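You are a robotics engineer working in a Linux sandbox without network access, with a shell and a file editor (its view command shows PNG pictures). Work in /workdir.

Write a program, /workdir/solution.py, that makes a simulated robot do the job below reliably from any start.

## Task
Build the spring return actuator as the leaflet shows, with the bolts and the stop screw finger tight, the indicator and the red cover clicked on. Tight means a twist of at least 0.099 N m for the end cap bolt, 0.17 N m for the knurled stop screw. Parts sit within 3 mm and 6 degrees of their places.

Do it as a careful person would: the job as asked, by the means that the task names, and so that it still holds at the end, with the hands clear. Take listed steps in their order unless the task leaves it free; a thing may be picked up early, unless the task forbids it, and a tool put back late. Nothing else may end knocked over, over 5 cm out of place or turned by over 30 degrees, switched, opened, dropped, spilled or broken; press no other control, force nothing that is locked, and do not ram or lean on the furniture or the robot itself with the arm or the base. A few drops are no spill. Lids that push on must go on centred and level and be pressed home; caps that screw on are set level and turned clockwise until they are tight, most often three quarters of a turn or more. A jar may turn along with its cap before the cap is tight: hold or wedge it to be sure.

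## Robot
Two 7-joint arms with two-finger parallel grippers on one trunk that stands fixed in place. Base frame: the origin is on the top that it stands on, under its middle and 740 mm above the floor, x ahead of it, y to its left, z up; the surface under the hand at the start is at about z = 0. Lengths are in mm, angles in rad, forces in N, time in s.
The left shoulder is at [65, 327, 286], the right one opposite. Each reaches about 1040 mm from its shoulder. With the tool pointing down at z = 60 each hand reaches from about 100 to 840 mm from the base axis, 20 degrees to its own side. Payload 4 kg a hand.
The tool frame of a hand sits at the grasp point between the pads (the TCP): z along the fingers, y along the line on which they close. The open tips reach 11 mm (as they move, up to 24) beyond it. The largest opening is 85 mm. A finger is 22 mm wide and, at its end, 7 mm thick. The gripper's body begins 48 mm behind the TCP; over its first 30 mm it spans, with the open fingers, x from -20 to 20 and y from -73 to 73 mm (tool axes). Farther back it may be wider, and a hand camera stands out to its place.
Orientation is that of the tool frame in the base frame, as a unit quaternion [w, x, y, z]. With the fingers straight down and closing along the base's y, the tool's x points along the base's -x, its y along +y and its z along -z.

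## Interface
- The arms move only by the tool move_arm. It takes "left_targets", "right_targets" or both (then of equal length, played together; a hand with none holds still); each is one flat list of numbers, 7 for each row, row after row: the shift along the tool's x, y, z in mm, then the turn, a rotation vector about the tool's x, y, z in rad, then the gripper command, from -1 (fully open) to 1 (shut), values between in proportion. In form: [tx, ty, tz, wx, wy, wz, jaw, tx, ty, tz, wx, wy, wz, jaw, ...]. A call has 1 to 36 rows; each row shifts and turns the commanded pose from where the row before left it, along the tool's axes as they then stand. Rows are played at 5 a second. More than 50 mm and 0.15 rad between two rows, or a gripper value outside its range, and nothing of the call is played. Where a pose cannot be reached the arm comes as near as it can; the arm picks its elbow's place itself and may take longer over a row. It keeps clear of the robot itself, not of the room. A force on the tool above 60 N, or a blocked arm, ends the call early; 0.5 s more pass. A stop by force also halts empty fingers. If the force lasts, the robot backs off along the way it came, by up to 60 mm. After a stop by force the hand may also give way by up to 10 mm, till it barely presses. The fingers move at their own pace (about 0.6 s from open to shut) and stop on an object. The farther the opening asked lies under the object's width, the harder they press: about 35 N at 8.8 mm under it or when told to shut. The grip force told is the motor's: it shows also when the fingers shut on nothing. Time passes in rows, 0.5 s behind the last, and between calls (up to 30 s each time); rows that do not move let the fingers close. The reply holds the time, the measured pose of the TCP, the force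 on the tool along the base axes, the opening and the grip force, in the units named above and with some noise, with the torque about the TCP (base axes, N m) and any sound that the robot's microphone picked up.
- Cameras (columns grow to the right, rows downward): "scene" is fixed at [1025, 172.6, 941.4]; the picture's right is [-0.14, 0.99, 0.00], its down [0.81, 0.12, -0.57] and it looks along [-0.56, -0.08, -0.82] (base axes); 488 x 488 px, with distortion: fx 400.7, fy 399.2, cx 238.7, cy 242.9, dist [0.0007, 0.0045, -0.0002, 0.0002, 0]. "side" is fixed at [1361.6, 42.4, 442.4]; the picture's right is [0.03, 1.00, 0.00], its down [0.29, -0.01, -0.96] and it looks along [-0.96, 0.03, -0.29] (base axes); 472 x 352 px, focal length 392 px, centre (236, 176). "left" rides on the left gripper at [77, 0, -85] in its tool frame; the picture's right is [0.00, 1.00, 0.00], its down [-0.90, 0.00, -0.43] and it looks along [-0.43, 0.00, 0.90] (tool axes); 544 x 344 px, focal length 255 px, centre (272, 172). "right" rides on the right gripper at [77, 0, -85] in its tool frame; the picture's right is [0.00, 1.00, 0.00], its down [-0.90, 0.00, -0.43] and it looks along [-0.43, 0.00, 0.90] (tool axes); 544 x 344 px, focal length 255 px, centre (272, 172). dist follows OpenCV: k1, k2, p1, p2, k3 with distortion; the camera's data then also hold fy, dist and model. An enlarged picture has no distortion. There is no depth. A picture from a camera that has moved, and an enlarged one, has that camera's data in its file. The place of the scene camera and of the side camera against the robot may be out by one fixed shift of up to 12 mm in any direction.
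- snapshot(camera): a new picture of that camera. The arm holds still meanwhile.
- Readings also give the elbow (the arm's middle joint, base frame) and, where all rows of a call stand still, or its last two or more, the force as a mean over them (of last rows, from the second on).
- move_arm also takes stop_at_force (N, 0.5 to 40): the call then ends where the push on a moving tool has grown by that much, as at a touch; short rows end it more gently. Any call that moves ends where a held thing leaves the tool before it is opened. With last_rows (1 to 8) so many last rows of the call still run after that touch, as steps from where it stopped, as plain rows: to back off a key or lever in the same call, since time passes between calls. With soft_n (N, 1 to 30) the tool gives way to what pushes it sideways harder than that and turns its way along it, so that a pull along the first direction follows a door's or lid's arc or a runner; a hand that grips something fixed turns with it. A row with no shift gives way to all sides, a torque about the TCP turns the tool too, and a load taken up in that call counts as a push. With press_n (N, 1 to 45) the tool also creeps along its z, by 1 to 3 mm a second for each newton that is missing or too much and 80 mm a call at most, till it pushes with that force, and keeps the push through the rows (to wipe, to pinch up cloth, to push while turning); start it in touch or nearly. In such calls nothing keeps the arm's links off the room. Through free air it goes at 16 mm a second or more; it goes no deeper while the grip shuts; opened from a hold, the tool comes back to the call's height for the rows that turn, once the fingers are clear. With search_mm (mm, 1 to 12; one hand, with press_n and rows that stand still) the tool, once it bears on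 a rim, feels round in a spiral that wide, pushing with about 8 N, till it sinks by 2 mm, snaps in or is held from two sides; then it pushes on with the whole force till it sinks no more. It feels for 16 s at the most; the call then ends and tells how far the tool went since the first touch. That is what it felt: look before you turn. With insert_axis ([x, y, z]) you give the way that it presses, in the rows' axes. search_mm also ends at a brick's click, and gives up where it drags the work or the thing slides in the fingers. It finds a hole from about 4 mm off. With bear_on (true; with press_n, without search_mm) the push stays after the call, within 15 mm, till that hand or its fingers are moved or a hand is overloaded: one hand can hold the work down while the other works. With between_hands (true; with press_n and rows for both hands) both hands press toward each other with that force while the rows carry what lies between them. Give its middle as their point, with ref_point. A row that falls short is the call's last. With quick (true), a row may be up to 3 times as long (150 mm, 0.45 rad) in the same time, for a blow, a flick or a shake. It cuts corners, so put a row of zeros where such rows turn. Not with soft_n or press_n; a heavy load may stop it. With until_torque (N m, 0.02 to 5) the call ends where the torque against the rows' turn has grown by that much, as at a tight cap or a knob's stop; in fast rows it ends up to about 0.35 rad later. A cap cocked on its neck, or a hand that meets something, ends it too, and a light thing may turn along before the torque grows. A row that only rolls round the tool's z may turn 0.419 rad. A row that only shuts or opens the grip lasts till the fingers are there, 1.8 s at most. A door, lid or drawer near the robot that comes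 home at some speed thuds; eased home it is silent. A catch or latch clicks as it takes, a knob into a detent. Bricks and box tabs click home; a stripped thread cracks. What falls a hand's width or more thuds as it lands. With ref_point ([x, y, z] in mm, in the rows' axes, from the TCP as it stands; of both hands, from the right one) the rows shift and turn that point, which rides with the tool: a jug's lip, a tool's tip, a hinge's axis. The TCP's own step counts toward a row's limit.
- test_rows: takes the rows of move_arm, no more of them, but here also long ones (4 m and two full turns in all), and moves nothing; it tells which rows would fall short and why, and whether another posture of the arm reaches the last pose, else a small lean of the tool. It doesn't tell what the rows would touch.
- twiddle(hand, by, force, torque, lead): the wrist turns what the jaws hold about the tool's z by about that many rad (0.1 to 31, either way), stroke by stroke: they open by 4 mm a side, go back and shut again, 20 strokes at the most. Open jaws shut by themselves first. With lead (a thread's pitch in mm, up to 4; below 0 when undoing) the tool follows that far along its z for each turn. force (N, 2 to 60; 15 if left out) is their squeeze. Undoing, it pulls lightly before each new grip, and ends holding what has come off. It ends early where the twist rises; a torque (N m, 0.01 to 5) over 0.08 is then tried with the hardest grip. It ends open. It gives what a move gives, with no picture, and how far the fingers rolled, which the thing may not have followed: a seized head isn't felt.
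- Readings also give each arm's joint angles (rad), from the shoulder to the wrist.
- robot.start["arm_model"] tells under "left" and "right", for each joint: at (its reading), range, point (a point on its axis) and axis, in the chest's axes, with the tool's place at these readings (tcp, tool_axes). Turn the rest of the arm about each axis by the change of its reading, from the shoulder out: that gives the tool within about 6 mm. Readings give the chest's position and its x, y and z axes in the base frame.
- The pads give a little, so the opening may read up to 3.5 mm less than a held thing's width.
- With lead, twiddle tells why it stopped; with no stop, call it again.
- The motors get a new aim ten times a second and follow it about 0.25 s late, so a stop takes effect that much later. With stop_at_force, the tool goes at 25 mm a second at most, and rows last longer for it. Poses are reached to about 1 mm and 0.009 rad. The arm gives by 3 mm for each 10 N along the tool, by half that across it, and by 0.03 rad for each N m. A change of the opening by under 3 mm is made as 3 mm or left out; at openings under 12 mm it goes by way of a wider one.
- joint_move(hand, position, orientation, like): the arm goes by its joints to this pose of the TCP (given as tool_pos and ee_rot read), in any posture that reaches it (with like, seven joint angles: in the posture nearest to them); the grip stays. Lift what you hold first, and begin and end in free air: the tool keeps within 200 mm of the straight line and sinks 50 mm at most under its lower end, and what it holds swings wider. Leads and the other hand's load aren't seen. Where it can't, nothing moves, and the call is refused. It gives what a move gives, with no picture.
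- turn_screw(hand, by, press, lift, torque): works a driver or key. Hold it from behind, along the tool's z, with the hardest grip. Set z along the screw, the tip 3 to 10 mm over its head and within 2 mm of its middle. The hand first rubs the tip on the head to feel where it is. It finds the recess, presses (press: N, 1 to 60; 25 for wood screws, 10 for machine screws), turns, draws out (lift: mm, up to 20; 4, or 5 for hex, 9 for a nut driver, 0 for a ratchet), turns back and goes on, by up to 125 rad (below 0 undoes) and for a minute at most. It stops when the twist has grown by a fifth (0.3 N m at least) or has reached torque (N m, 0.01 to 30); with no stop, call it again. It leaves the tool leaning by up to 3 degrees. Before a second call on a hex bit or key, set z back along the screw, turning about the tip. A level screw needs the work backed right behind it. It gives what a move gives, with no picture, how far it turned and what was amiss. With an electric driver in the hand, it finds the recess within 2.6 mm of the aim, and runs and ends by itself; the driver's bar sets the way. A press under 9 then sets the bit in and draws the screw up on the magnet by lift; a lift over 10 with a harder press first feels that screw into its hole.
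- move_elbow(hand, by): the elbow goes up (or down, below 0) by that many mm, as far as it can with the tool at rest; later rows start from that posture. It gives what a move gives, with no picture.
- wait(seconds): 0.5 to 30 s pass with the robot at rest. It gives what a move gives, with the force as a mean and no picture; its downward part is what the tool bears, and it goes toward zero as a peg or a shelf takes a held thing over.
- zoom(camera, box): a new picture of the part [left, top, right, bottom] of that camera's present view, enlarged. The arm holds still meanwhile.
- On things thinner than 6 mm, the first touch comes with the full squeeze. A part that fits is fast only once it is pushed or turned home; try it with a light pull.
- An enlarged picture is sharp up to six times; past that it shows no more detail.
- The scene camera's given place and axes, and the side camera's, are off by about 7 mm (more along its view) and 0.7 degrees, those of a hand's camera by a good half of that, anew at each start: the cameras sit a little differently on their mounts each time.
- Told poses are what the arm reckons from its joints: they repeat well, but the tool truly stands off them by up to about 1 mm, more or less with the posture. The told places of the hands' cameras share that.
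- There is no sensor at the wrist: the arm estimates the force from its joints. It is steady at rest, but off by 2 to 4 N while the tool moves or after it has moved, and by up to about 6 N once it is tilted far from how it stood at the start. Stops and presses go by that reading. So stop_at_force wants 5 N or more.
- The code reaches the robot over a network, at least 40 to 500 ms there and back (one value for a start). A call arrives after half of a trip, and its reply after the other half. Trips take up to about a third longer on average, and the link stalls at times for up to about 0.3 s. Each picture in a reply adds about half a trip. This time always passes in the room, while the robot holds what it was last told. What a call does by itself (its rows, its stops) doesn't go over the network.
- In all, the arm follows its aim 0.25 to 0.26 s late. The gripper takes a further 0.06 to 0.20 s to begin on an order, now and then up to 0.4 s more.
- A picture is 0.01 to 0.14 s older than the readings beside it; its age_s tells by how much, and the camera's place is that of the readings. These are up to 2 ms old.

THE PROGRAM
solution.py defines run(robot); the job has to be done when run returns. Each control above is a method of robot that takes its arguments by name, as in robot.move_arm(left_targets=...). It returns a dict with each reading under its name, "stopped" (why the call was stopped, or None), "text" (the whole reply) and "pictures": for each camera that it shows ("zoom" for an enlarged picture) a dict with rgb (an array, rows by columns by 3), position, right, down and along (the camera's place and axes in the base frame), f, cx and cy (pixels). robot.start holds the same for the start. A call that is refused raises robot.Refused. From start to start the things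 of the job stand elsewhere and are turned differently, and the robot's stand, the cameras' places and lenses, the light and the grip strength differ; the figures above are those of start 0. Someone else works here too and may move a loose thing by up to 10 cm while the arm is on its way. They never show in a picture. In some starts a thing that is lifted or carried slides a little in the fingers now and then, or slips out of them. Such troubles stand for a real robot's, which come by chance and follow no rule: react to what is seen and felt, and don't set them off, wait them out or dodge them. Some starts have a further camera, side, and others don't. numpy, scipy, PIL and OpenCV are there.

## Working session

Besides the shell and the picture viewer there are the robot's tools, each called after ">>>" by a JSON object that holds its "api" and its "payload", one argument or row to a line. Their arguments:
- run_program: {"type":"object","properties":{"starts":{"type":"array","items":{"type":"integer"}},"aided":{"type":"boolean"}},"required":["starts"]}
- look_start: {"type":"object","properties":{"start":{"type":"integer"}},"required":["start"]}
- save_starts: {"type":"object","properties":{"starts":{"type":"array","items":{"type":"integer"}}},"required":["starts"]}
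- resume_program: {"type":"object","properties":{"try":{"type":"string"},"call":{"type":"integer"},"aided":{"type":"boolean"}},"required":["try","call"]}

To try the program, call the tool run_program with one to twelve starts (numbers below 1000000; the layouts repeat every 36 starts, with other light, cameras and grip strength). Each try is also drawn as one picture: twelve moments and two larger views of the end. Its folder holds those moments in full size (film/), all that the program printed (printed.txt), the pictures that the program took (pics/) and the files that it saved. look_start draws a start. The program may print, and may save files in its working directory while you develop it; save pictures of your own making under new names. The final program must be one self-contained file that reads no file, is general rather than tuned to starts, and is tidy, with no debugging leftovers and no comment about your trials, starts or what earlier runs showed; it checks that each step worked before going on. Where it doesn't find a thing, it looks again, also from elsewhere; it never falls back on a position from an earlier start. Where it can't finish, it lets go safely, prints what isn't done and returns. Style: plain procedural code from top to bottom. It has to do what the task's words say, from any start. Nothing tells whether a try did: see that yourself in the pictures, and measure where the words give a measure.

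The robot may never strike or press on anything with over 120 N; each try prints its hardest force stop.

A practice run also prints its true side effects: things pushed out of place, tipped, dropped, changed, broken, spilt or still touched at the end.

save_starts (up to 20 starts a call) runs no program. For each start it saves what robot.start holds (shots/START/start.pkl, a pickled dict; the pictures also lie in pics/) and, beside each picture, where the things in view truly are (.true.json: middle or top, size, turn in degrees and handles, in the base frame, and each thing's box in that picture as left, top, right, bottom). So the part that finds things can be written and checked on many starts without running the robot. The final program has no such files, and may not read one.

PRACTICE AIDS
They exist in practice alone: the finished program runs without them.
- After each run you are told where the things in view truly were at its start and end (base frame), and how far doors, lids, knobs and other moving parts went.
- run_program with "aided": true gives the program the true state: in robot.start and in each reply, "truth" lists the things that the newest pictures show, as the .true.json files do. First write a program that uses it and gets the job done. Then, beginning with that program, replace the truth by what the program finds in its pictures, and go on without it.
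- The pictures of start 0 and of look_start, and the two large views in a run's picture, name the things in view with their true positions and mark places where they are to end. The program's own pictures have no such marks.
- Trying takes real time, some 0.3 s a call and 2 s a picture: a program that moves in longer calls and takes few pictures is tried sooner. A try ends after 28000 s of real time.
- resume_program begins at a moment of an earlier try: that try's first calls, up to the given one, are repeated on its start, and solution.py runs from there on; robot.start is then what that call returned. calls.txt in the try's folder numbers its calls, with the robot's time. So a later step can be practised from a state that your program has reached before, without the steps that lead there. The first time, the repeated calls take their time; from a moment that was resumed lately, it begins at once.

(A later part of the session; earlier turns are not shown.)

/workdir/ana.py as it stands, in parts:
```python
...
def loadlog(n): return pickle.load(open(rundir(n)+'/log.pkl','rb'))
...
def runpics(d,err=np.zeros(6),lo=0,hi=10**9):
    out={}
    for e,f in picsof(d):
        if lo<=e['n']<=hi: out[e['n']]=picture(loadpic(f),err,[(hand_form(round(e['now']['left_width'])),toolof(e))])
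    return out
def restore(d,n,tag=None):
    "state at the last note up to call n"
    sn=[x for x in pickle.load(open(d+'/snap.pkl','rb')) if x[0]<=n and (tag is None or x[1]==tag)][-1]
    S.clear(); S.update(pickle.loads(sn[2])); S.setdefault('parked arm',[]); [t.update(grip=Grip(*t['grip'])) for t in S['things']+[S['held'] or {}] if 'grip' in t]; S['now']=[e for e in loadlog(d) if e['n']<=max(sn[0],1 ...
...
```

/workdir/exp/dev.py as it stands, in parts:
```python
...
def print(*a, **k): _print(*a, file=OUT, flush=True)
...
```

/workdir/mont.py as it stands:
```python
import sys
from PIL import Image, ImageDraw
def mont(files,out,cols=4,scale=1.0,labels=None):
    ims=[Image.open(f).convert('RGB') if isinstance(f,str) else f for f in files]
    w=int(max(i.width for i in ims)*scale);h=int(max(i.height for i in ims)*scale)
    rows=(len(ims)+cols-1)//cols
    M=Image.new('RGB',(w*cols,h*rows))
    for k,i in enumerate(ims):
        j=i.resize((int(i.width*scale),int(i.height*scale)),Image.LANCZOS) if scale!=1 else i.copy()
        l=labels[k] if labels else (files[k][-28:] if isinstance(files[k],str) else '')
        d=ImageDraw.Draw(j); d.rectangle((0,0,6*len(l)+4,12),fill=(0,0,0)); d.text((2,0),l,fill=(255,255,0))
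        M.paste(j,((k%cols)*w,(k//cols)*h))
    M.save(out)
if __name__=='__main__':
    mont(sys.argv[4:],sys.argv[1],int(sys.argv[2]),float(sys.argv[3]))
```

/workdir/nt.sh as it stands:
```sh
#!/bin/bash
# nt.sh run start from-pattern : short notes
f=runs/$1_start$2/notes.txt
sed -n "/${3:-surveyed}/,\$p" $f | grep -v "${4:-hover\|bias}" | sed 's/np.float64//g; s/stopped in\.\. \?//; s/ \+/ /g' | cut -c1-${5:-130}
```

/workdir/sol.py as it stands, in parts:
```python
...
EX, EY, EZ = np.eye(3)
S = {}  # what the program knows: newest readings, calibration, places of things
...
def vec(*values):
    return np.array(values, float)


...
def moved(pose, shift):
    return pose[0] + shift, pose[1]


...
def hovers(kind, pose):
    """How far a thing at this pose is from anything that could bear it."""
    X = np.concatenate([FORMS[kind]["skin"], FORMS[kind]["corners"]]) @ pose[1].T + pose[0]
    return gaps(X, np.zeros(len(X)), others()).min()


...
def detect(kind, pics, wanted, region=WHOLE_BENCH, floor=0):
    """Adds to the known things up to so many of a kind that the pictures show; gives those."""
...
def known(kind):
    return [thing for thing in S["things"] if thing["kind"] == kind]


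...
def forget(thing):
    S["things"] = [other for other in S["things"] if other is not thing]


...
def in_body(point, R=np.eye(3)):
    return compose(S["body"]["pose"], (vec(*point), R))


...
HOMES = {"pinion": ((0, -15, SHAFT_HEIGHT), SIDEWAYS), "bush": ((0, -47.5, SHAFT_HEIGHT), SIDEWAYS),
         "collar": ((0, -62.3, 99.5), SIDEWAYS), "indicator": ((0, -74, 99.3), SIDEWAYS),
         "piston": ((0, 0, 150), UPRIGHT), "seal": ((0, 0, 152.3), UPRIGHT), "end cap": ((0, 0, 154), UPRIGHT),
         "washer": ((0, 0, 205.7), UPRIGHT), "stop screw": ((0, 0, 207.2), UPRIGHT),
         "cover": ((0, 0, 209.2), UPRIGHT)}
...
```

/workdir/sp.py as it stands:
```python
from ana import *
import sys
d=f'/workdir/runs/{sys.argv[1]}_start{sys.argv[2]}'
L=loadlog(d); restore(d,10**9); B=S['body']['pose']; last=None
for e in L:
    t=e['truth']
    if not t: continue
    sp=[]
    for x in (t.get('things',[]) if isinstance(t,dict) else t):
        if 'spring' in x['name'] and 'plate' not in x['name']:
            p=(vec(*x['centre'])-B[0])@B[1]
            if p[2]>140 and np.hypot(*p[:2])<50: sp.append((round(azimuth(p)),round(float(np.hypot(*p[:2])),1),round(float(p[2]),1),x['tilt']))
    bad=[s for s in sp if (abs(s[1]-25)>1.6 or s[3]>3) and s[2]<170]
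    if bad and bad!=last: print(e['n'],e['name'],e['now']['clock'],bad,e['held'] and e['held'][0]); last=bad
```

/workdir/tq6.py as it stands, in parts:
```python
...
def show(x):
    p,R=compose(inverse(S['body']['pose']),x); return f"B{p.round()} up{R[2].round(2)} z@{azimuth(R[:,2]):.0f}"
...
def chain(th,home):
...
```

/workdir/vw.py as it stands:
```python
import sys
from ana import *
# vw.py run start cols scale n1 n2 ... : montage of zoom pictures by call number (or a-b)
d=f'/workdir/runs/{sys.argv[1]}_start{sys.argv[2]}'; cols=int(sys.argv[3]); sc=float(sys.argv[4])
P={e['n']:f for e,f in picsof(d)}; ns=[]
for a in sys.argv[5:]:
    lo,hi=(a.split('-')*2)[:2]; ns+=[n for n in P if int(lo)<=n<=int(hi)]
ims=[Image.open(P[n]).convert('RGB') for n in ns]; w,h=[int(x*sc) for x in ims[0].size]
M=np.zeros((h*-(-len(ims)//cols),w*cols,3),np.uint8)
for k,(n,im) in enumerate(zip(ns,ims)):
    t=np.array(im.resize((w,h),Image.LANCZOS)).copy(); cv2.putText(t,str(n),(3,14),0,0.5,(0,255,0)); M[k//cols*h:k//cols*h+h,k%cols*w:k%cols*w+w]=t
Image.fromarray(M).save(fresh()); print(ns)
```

>>> {"api": "run_program", "payload": {
  "starts": [8,11,14,15,16,17,18,19],
  "aided": true
}}

```text
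start 8: the program ran to its end; ended at 2249 s after 851 calls; force stops 0; side effects: none; picture: runs/024_start8/film.png
truly, at the start (base frame, mm): actuator pinion middle [573.0, 219.0, 19.0], turned 45.0 degrees; pinion bush middle [609.0, 265.0, 23.0], turned 45.0 degrees; thrust collar middle [650.0, 297.0, 21.0], turned 45.0 degrees; actuator piston middle [34.0, -159.0, 18.0], turned -20.0 degrees; return spring middle [336.0, -124.0, 19.0], turned -148.0 degrees; return spring middle [322.0, 1.0, 25.0], turned -107.0 degrees; return spring middle [207.0, 116.0, 19.0], turned -10.0 degrees; return spring middle [98.0, 101.0, 19.0], turned 84.0 degrees; return spring middle [395.0, 88.0, 19.0], turned -25.0 degrees; return spring middle [255.0, 73.0, 19.0], turned 84.0 degrees; end cap seal middle [138.0, 4.0, 17.0], turned 45.0 degrees; actuator end cap middle [501.0, 58.0, 26.0], turned -158.0 degrees; sealing washer middle [517.0, 331.0, 16.0], turned 45.0 degrees; indicator cap middle [689.0, 335.0, 25.0], turned 45.0 degrees; end cap bolt middle [430.0, 345.0, 34.0], turned 45.0 degrees; end cap bolt middle [462.0, 378.0, 34.0], turned 45.0 degrees
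truly, at the end (base frame, mm): actuator pinion middle [375.0, 191.0, 99.0], turned 45.0 degrees; pinion bush middle [398.0, 169.0, 100.0], turned 45.0 degrees; thrust collar middle [408.0, 158.0, 99.0], turned 45.0 degrees; actuator piston middle [364.0, 201.0, 125.0], turned 45.0 degrees; return spring middle [347.0, 184.0, 163.0], turned -89.0 degrees; return spring middle [358.0, 226.0, 163.0], turned -78.0 degrees; return spring middle [389.0, 194.0, 163.0], turned -25.0 degrees; return spring middle [371.0, 177.0, 163.0], turned 144.0 degrees; end cap seal middle [365.0, 202.0, 152.0], turned 165.0 degrees; actuator end cap middle [364.0, 201.0, 180.0], turned -135.0 degrees; sealing washer middle [365.0, 201.0, 205.0], turned 59.0 degrees; indicator cap middle [417.0, 149.0, 99.0], turned 45.0 degrees; end cap bolt middle [313.0, 202.0, 170.0], turned 3.0 degrees; end cap bolt middle [415.0, 202.0, 170.0], turned 28.0 degrees; end cap bolt middle [364.0, 151.0, 170.0], turned 8.0 degrees; end cap bolt middle [364.0, 253.0, 170.0], turned 86.0 degrees
The actuator is built.

start 11: the program ran to its end; ended at 2396 s after 858 calls; force stops 0; side effects: none; picture: runs/024_start11/film.png
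truly, at the start (base frame, mm): actuator pinion middle [573.0, 219.0, 19.0], turned 45.0 degrees; pinion bush middle [609.0, 265.0, 23.0], turned 45.0 degrees; thrust collar middle [650.0, 297.0, 21.0], turned 45.0 degrees; actuator piston middle [239.0, 83.0, 18.0], turned -22.0 degrees; return spring middle [444.0, 131.0, 19.0], turned 35.0 degrees; return spring middle [183.0, 155.0, 19.0], turned -151.0 degrees; return spring middle [86.0, -107.0, 19.0], turned -19.0 degrees; return spring middle [278.0, -168.0, 19.0], turned -66.0 degrees; return spring middle [89.0, 185.0, 19.0], turned 8.0 degrees; return spring middle [414.0, 61.0, 19.0], turned 105.0 degrees; end cap seal middle [138.0, 4.0, 17.0], turned 45.0 degrees; actuator end cap middle [222.0, 291.0, 26.0], turned 23.0 degrees; sealing washer middle [517.0, 331.0, 16.0], turned 45.0 degrees; indicator cap middle [689.0, 335.0, 25.0], turned 45.0 degrees; end cap bolt middle [430.0, 345.0, 34.0], turned 45.0 degrees; end cap bolt middle [462.0, 378.0, 34.0], turned 45.0 degrees
truly, at the end (base frame, mm): actuator pinion middle [375.0, 191.0, 99.0], turned 45.0 degrees; pinion bush middle [397.0, 169.0, 100.0], turned 45.0 degrees; thrust collar middle [408.0, 158.0, 99.0], turned 45.0 degrees; actuator piston middle [365.0, 201.0, 125.0], turned 46.0 degrees; return spring middle [389.0, 196.0, 163.0], turned -39.0 degrees; return spring middle [371.0, 177.0, 163.0], turned -150.0 degrees; return spring middle [382.0, 220.0, 163.0], turned 57.0 degrees; return spring middle [358.0, 226.0, 163.0], turned 54.0 degrees; return spring middle [340.0, 207.0, 163.0], turned 55.0 degrees; return spring middle [347.0, 184.0, 163.0], turned 166.0 degrees; actuator end cap middle [364.0, 202.0, 180.0],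 turned -45.0 degrees; sealing washer middle [365.0, 202.0, 205.0], turned 60.0 degrees; indicator cap middle [417.0, 149.0, 99.0], turned 45.0 degrees; end cap bolt middle [364.0, 253.0, 170.0], turned 21.0 degrees; end cap bolt middle [364.0, 151.0, 170.0], turned 13.0 degrees; end cap bolt middle [313.0, 202.0, 170.0], turned 8.0 degrees
The actuator is built.

start 14: the program ran to its end; ended at 373 s after 234 calls; force stops 0; side effects: none; picture: runs/024_start14/film.png
truly, at the start (base frame, mm): actuator pinion middle [573.0, 148.0, 19.0], turned 45.0 degrees; pinion bush middle [610.0, 194.0, 23.0], turned 45.0 degrees; thrust collar middle [651.0, 226.0, 21.0], turned 45.0 degrees; actuator piston middle [398.0, -158.0, 18.0], turned -44.0 degrees; return spring middle [197.0, -278.0, 19.0], turned 11.0 degrees; return spring middle [539.0, 47.0, 19.0], turned -22.0 degrees; return spring middle [463.0, 50.0, 19.0], turned 60.0 degrees; return spring middle [443.0, -42.0, 19.0], turned -67.0 degrees; return spring middle [262.0, 139.0, 19.0], turned -156.0 degrees; return spring middle [109.0, -252.0, 19.0], turned -121.0 degrees; end cap seal middle [138.0, -67.0, 17.0], turned 45.0 degrees; actuator end cap middle [177.0, 75.0, 26.0], turned 113.0 degrees; sealing washer middle [518.0, 260.0, 16.0], turned 45.0 degrees; indicator cap middle [689.0, 264.0, 25.0], turned 45.0 degrees; end cap bolt middle [430.0, 274.0, 34.0], turned 45.0 degrees; end cap bolt middle [462.0, 307.0, 34.0], turned 45.0 degrees
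truly, at the end (base frame, mm): actuator pinion middle [375.0, 120.0, 100.0], turned 45.0 degrees; pinion bush middle [398.0, 98.0, 100.0], turned 45.0 degrees; thrust collar middle [453.0, 38.0, 15.0], turned -132.0 degrees; actuator piston middle [398.0, -158.0, 18.0], turned -44.0 degrees; return spring middle [197.0, -278.0, 19.0], turned 11.0 degrees; return spring middle [539.0, 47.0, 19.0], turned -22.0 degrees; return spring middle [436.0, 22.0, 19.0], turned 71.0 degrees; return spring middle [443.0, -42.0, 19.0], turned -67.0 degrees; return spring middle [262.0, 139.0, 19.0], turned -156.0 degrees; return spring middle [109.0, -252.0, 19.0], turned -121.0 degrees; end cap seal middle [138.0, -67.0, 17.0], turned 45.0 degrees; actuator end cap middle [177.0, 75.0, 26.0], turned 113.0 degrees; sealing washer middle [518.0, 260.0, 16.0], turned 45.0 degrees; indicator cap middle [689.0, 265.0, 25.0], turned 45.0 degrees; end cap bolt middle [430.0, 274.0, 34.0], turned 45.0 degrees; end cap bolt middle [462.0, 307.0, 34.0], turned 45.0 degrees
Not done: collar, indicator, piston, springs, seal, end cap, bolts, washer, stop screw, cover.

start 15: the program ran to its end; ended at 2252 s after 888 calls; force stops 0; side effects: none; picture: runs/024_start15/film.png
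truly, at the start (base frame, mm): actuator pinion middle [573.0, 149.0, 19.0], turned 45.0 degrees; pinion bush middle [609.0, 194.0, 23.0], turned 45.0 degrees; thrust collar middle [650.0, 227.0, 21.0], turned 45.0 degrees; actuator piston middle [307.0, 2.0, 18.0], turned 22.0 degrees; return spring middle [385.0, -205.0, 19.0], turned 116.0 degrees; return spring middle [286.0, -205.0, 19.0], turned -122.0 degrees; return spring middle [157.0, 59.0, 19.0], turned -88.0 degrees; return spring middle [57.0, -144.0, 19.0], turned 165.0 degrees; return spring middle [87.0, -190.0, 19.0], turned -16.0 degrees; return spring middle [275.0, 147.0, 19.0], turned -124.0 degrees; end cap seal middle [138.0, -67.0, 17.0], turned 45.0 degrees; actuator end cap middle [467.0, -76.0, 26.0], turned -133.0 degrees; sealing washer middle [517.0, 260.0, 16.0], turned 45.0 degrees; indicator cap middle [689.0, 265.0, 25.0], turned 45.0 degrees; end cap bolt middle [430.0, 275.0, 34.0], turned 45.0 degrees; end cap bolt middle [462.0, 307.0, 34.0], turned 45.0 degrees
truly, at the end (base frame, mm): actuator pinion middle [375.0, 120.0, 99.0], turned 45.0 degrees; pinion bush middle [398.0, 98.0, 100.0], turned 45.0 degrees; thrust collar middle [408.0, 87.0, 99.0], turned 45.0 degrees; actuator piston middle [365.0, 131.0, 125.0], turned 45.0 degrees; return spring middle [389.0, 124.0, 163.0], turned 145.0 degrees; return spring middle [358.0, 155.0, 163.0], turned -20.0 degrees; return spring middle [341.0, 137.0, 163.0], turned -31.0 degrees; return spring middle [383.0, 148.0, 163.0], turned -30.0 degrees; return spring middle [347.0, 113.0, 163.0], turned -20.0 degrees; actuator end cap middle [364.0, 131.0, 180.0], turned -136.0 degrees; sealing washer middle [364.0, 131.0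, 205.0], turned 60.0 degrees; indicator cap middle [417.0, 78.0, 99.0], turned 45.0 degrees; end cap bolt middle [364.0, 182.0, 170.0], turned 6.0 degrees; end cap bolt middle [364.0, 80.0, 170.0], turned -3.0 degrees; end cap bolt middle [313.0, 131.0, 170.0], turned -7.0 degrees; end cap bolt middle [415.0, 131.0, 170.0], turned 70.0 degrees
The actuator is built.

start 16: the program ran to its end; ended at 2077 s after 849 calls; force stops 0; side effects: none; picture: runs/024_start16/film.png
truly, at the start (base frame, mm): actuator pinion middle [573.0, 219.0, 19.0], turned 45.0 degrees; pinion bush middle [610.0, 264.0, 23.0], turned 45.0 degrees; thrust collar middle [651.0, 297.0, 21.0], turned 45.0 degrees; actuator piston middle [494.0, 91.0, 18.0], turned 42.0 degrees; return spring middle [220.0, 188.0, 19.0], turned -158.0 degrees; return spring middle [419.0, 42.0, 19.0], turned 92.0 degrees; return spring middle [237.0, 27.0, 19.0], turned -132.0 degrees; return spring middle [377.0, 110.0, 19.0], turned -46.0 degrees; return spring middle [171.0, 186.0, 19.0], turned -169.0 degrees; return spring middle [424.0, -41.0, 19.0], turned -8.0 degrees; end cap seal middle [138.0, 4.0, 17.0], turned 45.0 degrees; actuator end cap middle [281.0, -182.0, 26.0], turned 40.0 degrees; sealing washer middle [518.0, 331.0, 16.0], turned 45.0 degrees; indicator cap middle [689.0, 335.0, 25.0], turned 45.0 degrees; end cap bolt middle [430.0, 345.0, 34.0], turned 45.0 degrees; end cap bolt middle [462.0, 378.0, 34.0], turned 45.0 degrees
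truly, at the end (base frame, mm): actuator pinion middle [375.0, 191.0, 99.0], turned 45.0 degrees; pinion bush middle [398.0, 169.0, 100.0], turned 45.0 degrees; thrust collar middle [408.0, 158.0, 99.0], turned 45.0 degrees; actuator piston middle [365.0, 201.0, 125.0], turned 45.0 degrees; return spring middle [341.0, 208.0, 163.0], turned -142.0 degrees; return spring middle [347.0, 183.0, 163.0], turned 153.0 degrees; return spring middle [371.0, 177.0, 163.0], turned -57.0 degrees; return spring middle [357.0, 225.0, 163.0], turned 1.0 degrees; return spring middle [382.0, 219.0, 163.0], turned -124.0 degrees; return spring middle [389.0, 196.0, 163.0], turned 23.0 degrees; end cap seal middle [365.0, 201.0, 152.0], turned 46.0 degrees; actuator end cap middle [364.0, 201.0, 180.0], turned 135.0 degrees; sealing washer middle [364.0, 202.0, 205.0], turned 75.0 degrees; indicator cap middle [417.0, 149.0, 99.0], turned 45.0 degrees; end cap bolt middle [364.0, 151.0, 170.0], turned 50.0 degrees; end cap bolt middle [364.0, 252.0, 170.0], turned 28.0 degrees
The actuator is built.

start 17: the program ran to its end; ended at 446 s after 250 calls; force stops 0; side effects: none; picture: runs/024_start17/film.png
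truly, at the start (base frame, mm): actuator pinion middle [573.0, 149.0, 19.0], turned 45.0 degrees; pinion bush middle [609.0, 194.0, 23.0], turned 45.0 degrees; thrust collar middle [650.0, 227.0, 21.0], turned 45.0 degrees; actuator piston middle [270.0, 216.0, 18.0], turned 164.0 degrees; return spring middle [136.0, 144.0, 19.0], turned -160.0 degrees; return spring middle [293.0, -280.0, 19.0], turned 10.0 degrees; return spring middle [215.0, 81.0, 19.0], turned 36.0 degrees; return spring middle [407.0, -55.0, 8.0], turned 133.0 degrees; return spring middle [249.0, 12.0, 19.0], turned -171.0 degrees; return spring middle [351.0, -177.0, 19.0], turned -51.0 degrees; end cap seal middle [138.0, -67.0, 17.0], turned 45.0 degrees; actuator end cap middle [481.0, 72.0, 26.0], turned 38.0 degrees; sealing washer middle [517.0, 260.0, 16.0], turned 45.0 degrees; indicator cap middle [689.0, 265.0, 25.0], turned 45.0 degrees; end cap bolt middle [430.0, 275.0, 34.0], turned 45.0 degrees; end cap bolt middle [462.0, 307.0, 34.0], turned 45.0 degrees
truly, at the end (base frame, mm): actuator pinion middle [375.0, 120.0, 99.0], turned 45.0 degrees; pinion bush middle [398.0, 98.0, 100.0], turned 45.0 degrees; thrust collar middle [408.0, 87.0, 99.0], turned 45.0 degrees; actuator piston middle [270.0, 216.0, 18.0], turned 164.0 degrees; return spring middle [136.0, 144.0, 19.0], turned -160.0 degrees; return spring middle [293.0, -280.0, 19.0], turned 10.0 degrees; return spring middle [215.0, 81.0, 19.0], turned 36.0 degrees; return spring middle [407.0, -55.0, 8.0], turned 133.0 degrees; return spring middle [249.0, 12.0, 19.0], turned -171.0 degrees; return spring middle [351.0, -177.0, 19.0], turned -51.0 degrees; end cap seal middle [138.0, -67.0, 17.0], turned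 45.0 degrees; actuator end cap middle [481.0, 72.0, 26.0], turned 38.0 degrees; sealing washer middle [517.0, 260.0, 16.0], turned 45.0 degrees; indicator cap middle [657.0, 197.0, 14.0], turned -132.0 degrees; end cap bolt middle [430.0, 275.0, 34.0], turned 45.0 degrees; end cap bolt middle [462.0, 307.0, 34.0], turned 45.0 degrees
Not done: indicator, piston, springs, seal, end cap, bolts, washer, stop screw, cover.

start 18: the program ran to its end; ended at 2241 s after 924 calls; force stops 0; side effects: none; picture: runs/024_start18/film.png
truly, at the start (base frame, mm): actuator pinion middle [573.0, 219.0, 19.0], turned 45.0 degrees; pinion bush middle [609.0, 265.0, 23.0], turned 45.0 degrees; thrust collar middle [650.0, 297.0, 21.0], turned 45.0 degrees; actuator piston middle [284.0, 20.0, 47.0], turned 116.0 degrees; return spring middle [408.0, 56.0, 19.0], turned 167.0 degrees; return spring middle [109.0, -137.0, 19.0], turned 132.0 degrees; return spring middle [186.0, -250.0, 19.0], turned 25.0 degrees; return spring middle [336.0, -128.0, 19.0], turned -140.0 degrees; return spring middle [426.0, 13.0, 19.0], turned -130.0 degrees; return spring middle [421.0, 127.0, 19.0], turned 40.0 degrees; end cap seal middle [138.0, 4.0, 17.0], turned 45.0 degrees; actuator end cap middle [507.0, 88.0, 26.0], turned -36.0 degrees; sealing washer middle [517.0, 331.0, 16.0], turned 45.0 degrees; indicator cap middle [689.0, 335.0, 25.0], turned 45.0 degrees; end cap bolt middle [430.0, 345.0, 34.0], turned 45.0 degrees; end cap bolt middle [462.0, 378.0, 34.0], turned 45.0 degrees
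truly, at the end (base frame, mm): actuator pinion middle [375.0, 191.0, 99.0], turned 45.0 degrees; pinion bush middle [397.0, 169.0, 100.0], turned 45.0 degrees; thrust collar middle [408.0, 158.0, 99.0], turned 45.0 degrees; actuator piston middle [365.0, 202.0, 125.0], turned 45.0 degrees; return spring middle [358.0, 226.0, 163.0], turned 138.0 degrees; return spring middle [341.0, 208.0, 163.0], turned -78.0 degrees; return spring middle [382.0, 219.0, 163.0], turned 24.0 degrees; return spring middle [371.0, 178.0, 163.0], turned -87.0 degrees; return spring middle [389.0, 195.0, 163.0], turned -100.0 degrees; return spring middle [347.0, 184.0, 163.0], turned 54.0 degrees; end cap seal middle [364.0, 202.0, 152.0], turned 105.0 degrees; actuator end cap middle [364.0, 202.0, 180.0], turned -45.0 degrees; sealing washer middle [364.0, 202.0, 205.0], turned -118.0 degrees; indicator cap middle [417.0, 149.0, 99.0], turned 45.0 degrees; end cap bolt middle [364.0, 151.0, 170.0], turned 6.0 degrees; end cap bolt middle [364.0, 253.0, 170.0], turned 30.0 degrees
The actuator is built.

start 19: the program ran to its end; ended at 2189 s after 856 calls; force stops 0; side effects: none; picture: runs/024_start19/film.png
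truly, at the start (base frame, mm): actuator pinion middle [608.0, 184.0, 19.0], turned 45.0 degrees; pinion bush middle [645.0, 229.0, 23.0], turned 45.0 degrees; thrust collar middle [686.0, 262.0, 21.0], turned 45.0 degrees; actuator piston middle [529.0, 116.0, 29.0], turned -2.0 degrees; return spring middle [309.0, -202.0, 19.0], turned 91.0 degrees; return spring middle [513.0, 34.0, 19.0], turned -71.0 degrees; return spring middle [141.0, -209.0, 19.0], turned -8.0 degrees; return spring middle [438.0, 11.0, 19.0], turned -16.0 degrees; return spring middle [233.0, 177.0, 19.0], turned -80.0 degrees; return spring middle [190.0, 134.0, 19.0], turned 81.0 degrees; end cap seal middle [174.0, -35.0, 17.0], turned 45.0 degrees; actuator end cap middle [250.0, 77.0, 26.0], turned -50.0 degrees; sealing washer middle [553.0, 296.0, 16.0], turned 45.0 degrees; indicator cap middle [724.0, 300.0, 25.0], turned 45.0 degrees; end cap bolt middle [465.0, 310.0, 34.0], turned 45.0 degrees; end cap bolt middle [498.0, 342.0, 34.0], turned 45.0 degrees
truly, at the end (base frame, mm): actuator pinion middle [410.0, 156.0, 99.0], turned 45.0 degrees; pinion bush middle [433.0, 133.0, 100.0], turned 45.0 degrees; thrust collar middle [443.0, 122.0, 99.0], turned 45.0 degrees; actuator piston middle [400.0, 166.0, 125.0], turned 45.0 degrees; return spring middle [393.0, 190.0, 163.0], turned -165.0 degrees; return spring middle [424.0, 159.0, 163.0], turned -41.0 degrees; return spring middle [418.0, 184.0, 163.0], turned 6.0 degrees; return spring middle [383.0, 149.0, 163.0], turned 44.0 degrees; return spring middle [375.0, 172.0, 163.0], turned -65.0 degrees; end cap seal middle [399.0, 166.0, 152.0], turned -135.0 degrees; actuator end cap middle [400.0, 166.0, 180.0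], turned 45.0 degrees; sealing washer middle [400.0, 166.0, 205.0], turned 61.0 degrees; indicator cap middle [452.0, 114.0, 99.0], turned 45.0 degrees; end cap bolt middle [450.0, 166.0, 170.0], turned 7.0 degrees; end cap bolt middle [349.0, 166.0, 170.0], turned 77.0 degrees; end cap bolt middle [400.0, 217.0, 170.0], turned 83.0 degrees
The actuator is built.
```

```bash
cd /workdir
./nt.sh 024 14 "inspected bush" "xxx" 150; echo; ./nt.sh 024 17 "inspected indicator" "xxx" 150
```

```text
[88 t=160] inspected bush B[ 218.77 -130.15 23.89] T90.0 z@-90 x@180.0 0.58 0.55
[88 t=160] grasp bush ((80, 8, 1.9, 180, 0, 33.4), (2.9), 47.4)
[91 t=167] hover bush [-0.82 -0.26 0. ] 0.62 0.58
[93 t=168] hover bush [ 0.88 -0.37 0. ] 0.59 0.58
[96 t=172] bias bush [-0.06 0. 0.02] [ 0. 1.19 -0. ] 33.10
[100 t=176] slide bush [ 0.64 -0. -0.07] [ 0. 2.45 -0. ] 0.58 0.59
[102 t=180] guarded bush 6.60 the force on the tool changed
[105 t=183] press left 18 9.90 5.30 
[114 t=194] measured bush [ 1.85 -0.05 5.49] [-0.03 -0.3 0. ] 0.57
[126 t=220] press right 47 35.90 -0.70 
[127 t=223] pushed bush 0.00 B[ -0. -84.71 95.63] T105.0 z@90 x@-90.0
 !! [128] move_arm [] stopped in row 3 (right hand): the held thing left the tool; the commanded pose is now the measured one
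[136 t=240] measured bush [ 0.33 -0.1 0.21] [ 0.33 -0.57 -0. ] 0.56
[141 t=247] inspected collar B[ 270.04 -135.58 20.69] T90.0 z@89 x@-0.9 0.57 0.63
[141 t=247] grasp collar ((90, 5, -3.1, 180, 0, 29.4), (3.1), 43.4)
[145 t=259] hover collar [-0.25 0.29 0. ] 0.48 0.57
[147 t=261] hover collar [-0.61 1.25 0. ] 0.51 0.57
[150 t=264] bias collar [ 0.37 0. -0.04] [ 0. -1.22 -0. ] 29.60
 !! [153] joint_move [] stopped (left hand): the held thing left the tool; the commanded pose is now the measured one
Trying again: a move was cut short (stopped (left hand): the held thing left the tool; the commanded pose is now the measured one).
[160 t=277] not there collar B[ -7.31 -120.01 9.99] T0.0 z@-32 x@-45.7 0.04
Stopped: no collar was found.
Not done: collar, indicator, piston, springs, seal, end cap, bolts, washer, stop screw, cover.
real 530 cpu 90

[190 t=352] inspected indicator B[ 325.92 -132.77 24.82] T90.0 z@-92 x@-1.6 0.58 0.59
[190 t=352] grasp indicator ((90, 5, -7, 180, 90, 37.4), (0.3), 51.4)
[194 t=357] hover indicator [-0.1 -0.43 0. ] 0.70 0.58
[196 t=359] hover indicator [-0.3 -0.27 0. ] 0.69 0.58
[199 t=363] bias indicator [-0.01 0.47 0.33] [-0.85 0. -0.52] 37.10
 !! [200] move_arm [] stopped in row 4 (left hand): the held thing left the tool; the commanded pose is now the measured one
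Trying again: a move was cut short (stopped in row 4 (left hand): the held thing left the tool; the commanded pose is now the measured one).
[208 t=375] not there indicator B[ 324.48 -132.77 15. ] T90.0 z@-90 x@-0.3 0.00
[231 t=402] told apart 0.16 2
[234 t=407] told apart 0.03 3
[237 t=412] told apart 0.18 4
[240 t=419] told apart 0.1 5
[243 t=423] told apart 0.19 6
[247 t=429] told apart 0.13 7
[247 t=429] inspected indicator B[ 254.76 -158.53 13.2 ] T0.0 z@3 x@-177.6 0.65 0.70
[247 t=429] grasp indicator None
Stopped: the indicator can't be gripped where it lies.
Not done: indicator, piston, springs, seal, end cap, bolts, washer, stop screw, cover.
real 595 cpu 102
```

```bash
cd /workdir; python3 lg.py 024 14 150 234 collar | cut -c1-150 | grep zoom; python3 vw.py 024 14 4 0.6 154-190; python3 - <<'EOF'
from ana import *
for s,nm in ((14,'collar'),(17,'indicator')):
    L=loadlog(f'/workdir/runs/024_start{s}')
    for e in L[::-1]:
        t=e['truth']; t=t.get('things',[]) if isinstance(t,dict) else t or []
        x=[x for x in t if nm in x['name']]
        if x: print(e['n'],x); break
EOF
```

```text
158 zoom  collar[-3.3, -128.7, 14.2] y-177 T90
[158, 160, 162, 163, 164, 165, 166, 168, 169, 170, 171, 172, 174, 175, 176, 177, 178, 180, 182, 184, 186, 187, 188, 189, 190]
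234 [{'name': 'thrust collar', 'centre': [453.0, 38.0, 15.0], 'size': [29.0, 29.0, 8.0], 'yaw': -132.0, 'tilt': 90, 'foot_top_z': [-5.0, 36.0]}]
250 [{'name': 'indicator cap', 'centre': [657.0, 197.0, 14.0], 'size': [37.0, 37.0, 16.0], 'yaw': -132.0, 'tilt': 0, 'foot_top_z': [6.0, 22.0]}]
```

View /workdir/v/a.png

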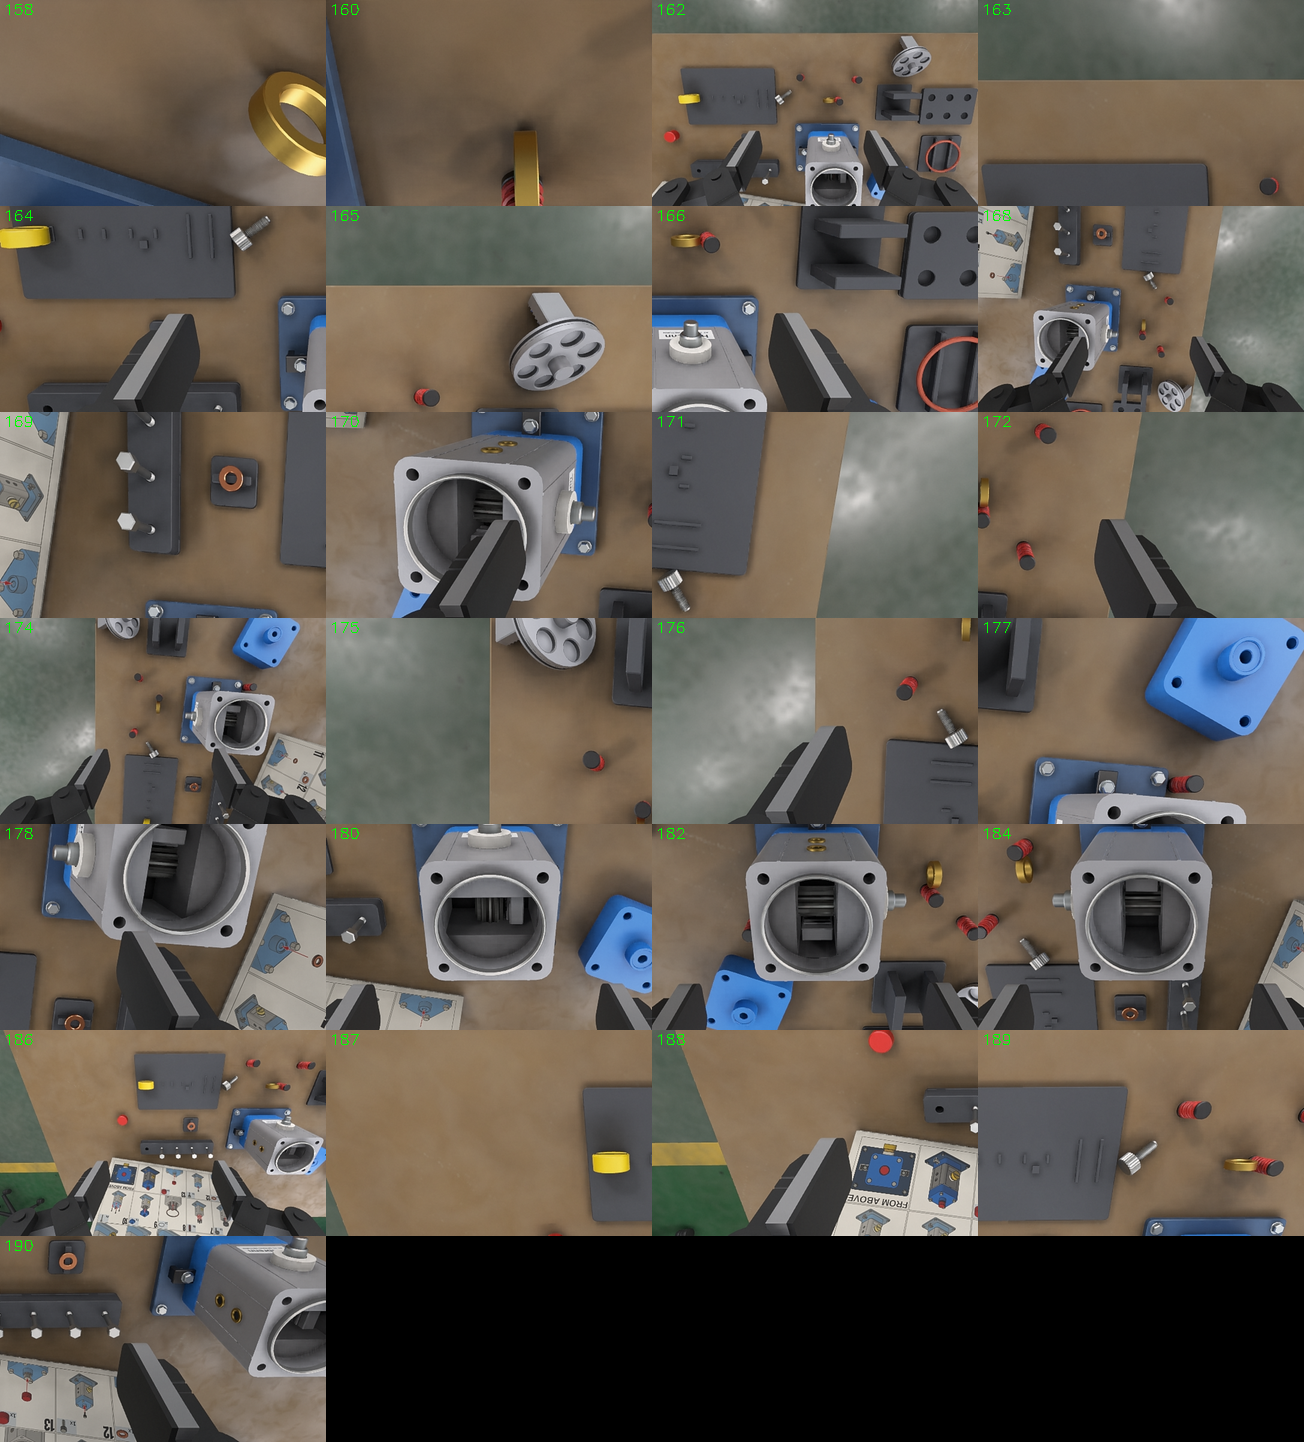

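```bash
cd /workdir; cat > tq9.py <<'EOF'
from tq6 import *
d='/workdir/runs/024_start14'
restore(d,160,'not there'); P=list(runpics(d,S['camera_error'],162,178).values())
c=vec(453,38); reg=(c-180,c+180)
print('as is',[show(t['pose']) for t in detect('collar',P,1,reg)])
sp=min(known('spring'),key=lambda t:np.linalg.norm(t['pose'][0][:2]-c)); print(show(sp['pose'])); forget(sp)
print('w/o stale spring',[show(t['pose']) for t in detect('collar',P,1,reg)])
d='/workdir/runs/024_start17'
restore(d,247,'inspected'); th=known('indicator')[0]; forget(th); print('hovers',hovers('indicator',th['pose']),S['bench'],known('tray')[0]['pose'][0]); S['things'].append(th)
th['pose']=moved(th['pose'],0.8*EZ); chain(th,in_body(*HOMES['indicator']))
EOF
OMP_NUM_THREADS=1 python3 tq9.py; python3 vw.py 024 17 4 0.5 226-250; for s in 8 11 15 16 18 19; do echo "== $s"; grep -E "Trying|Taking|Stopped|set up|not there|searched|pop|real" runs/024_start$s/notes.txt | cut -c1-150; python3 sp.py 024 $s | grep -v 'spring$' | tail -1; done
```

```text
as is []
B[  12. -127.   19.] up[-0. -0.  1.] z@20
w/o stale spring ['B[  -3. -129.   15.] up[1. 0. 0.] z@-88']
hovers -0.9298069214368789 -0.10450561122254576 [632.06 206.53  -0.  ]
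indicator B[ 255. -159.   14.] up[0. 0. 1.] z@3
   direct (50, 5, -7, 180, 270, 37.4) 7.2 5s
[226, 228, 231, 234, 237, 240, 243, 247]
== 8
real 2488 cpu 163
== 11
real 2579 cpu 172
== 15
real 2543 cpu 194
== 16
real 2247 cpu 179
377 move_arm 587.9 [(124, 25.0, 163.1, 6)] None
== 18
Trying again: a move was cut short (stopped in row 3 (left hand): the held thing left the tool; the commanded pose is now the measured one).
[63 t=123] not there pinion B[ 159.92 -133.47   15.  ] T89.9 z@-90 x@112.4 0.00
Trying again: a move was cut short (stopped in row 4 (left hand): the held thing left the tool; the commanded pose is now the measured one).
real 2449 cpu 180
456 move_arm 743.0 [(-120, 25.4, 163.5, 5)] None
== 19
real 2333 cpu 171
```

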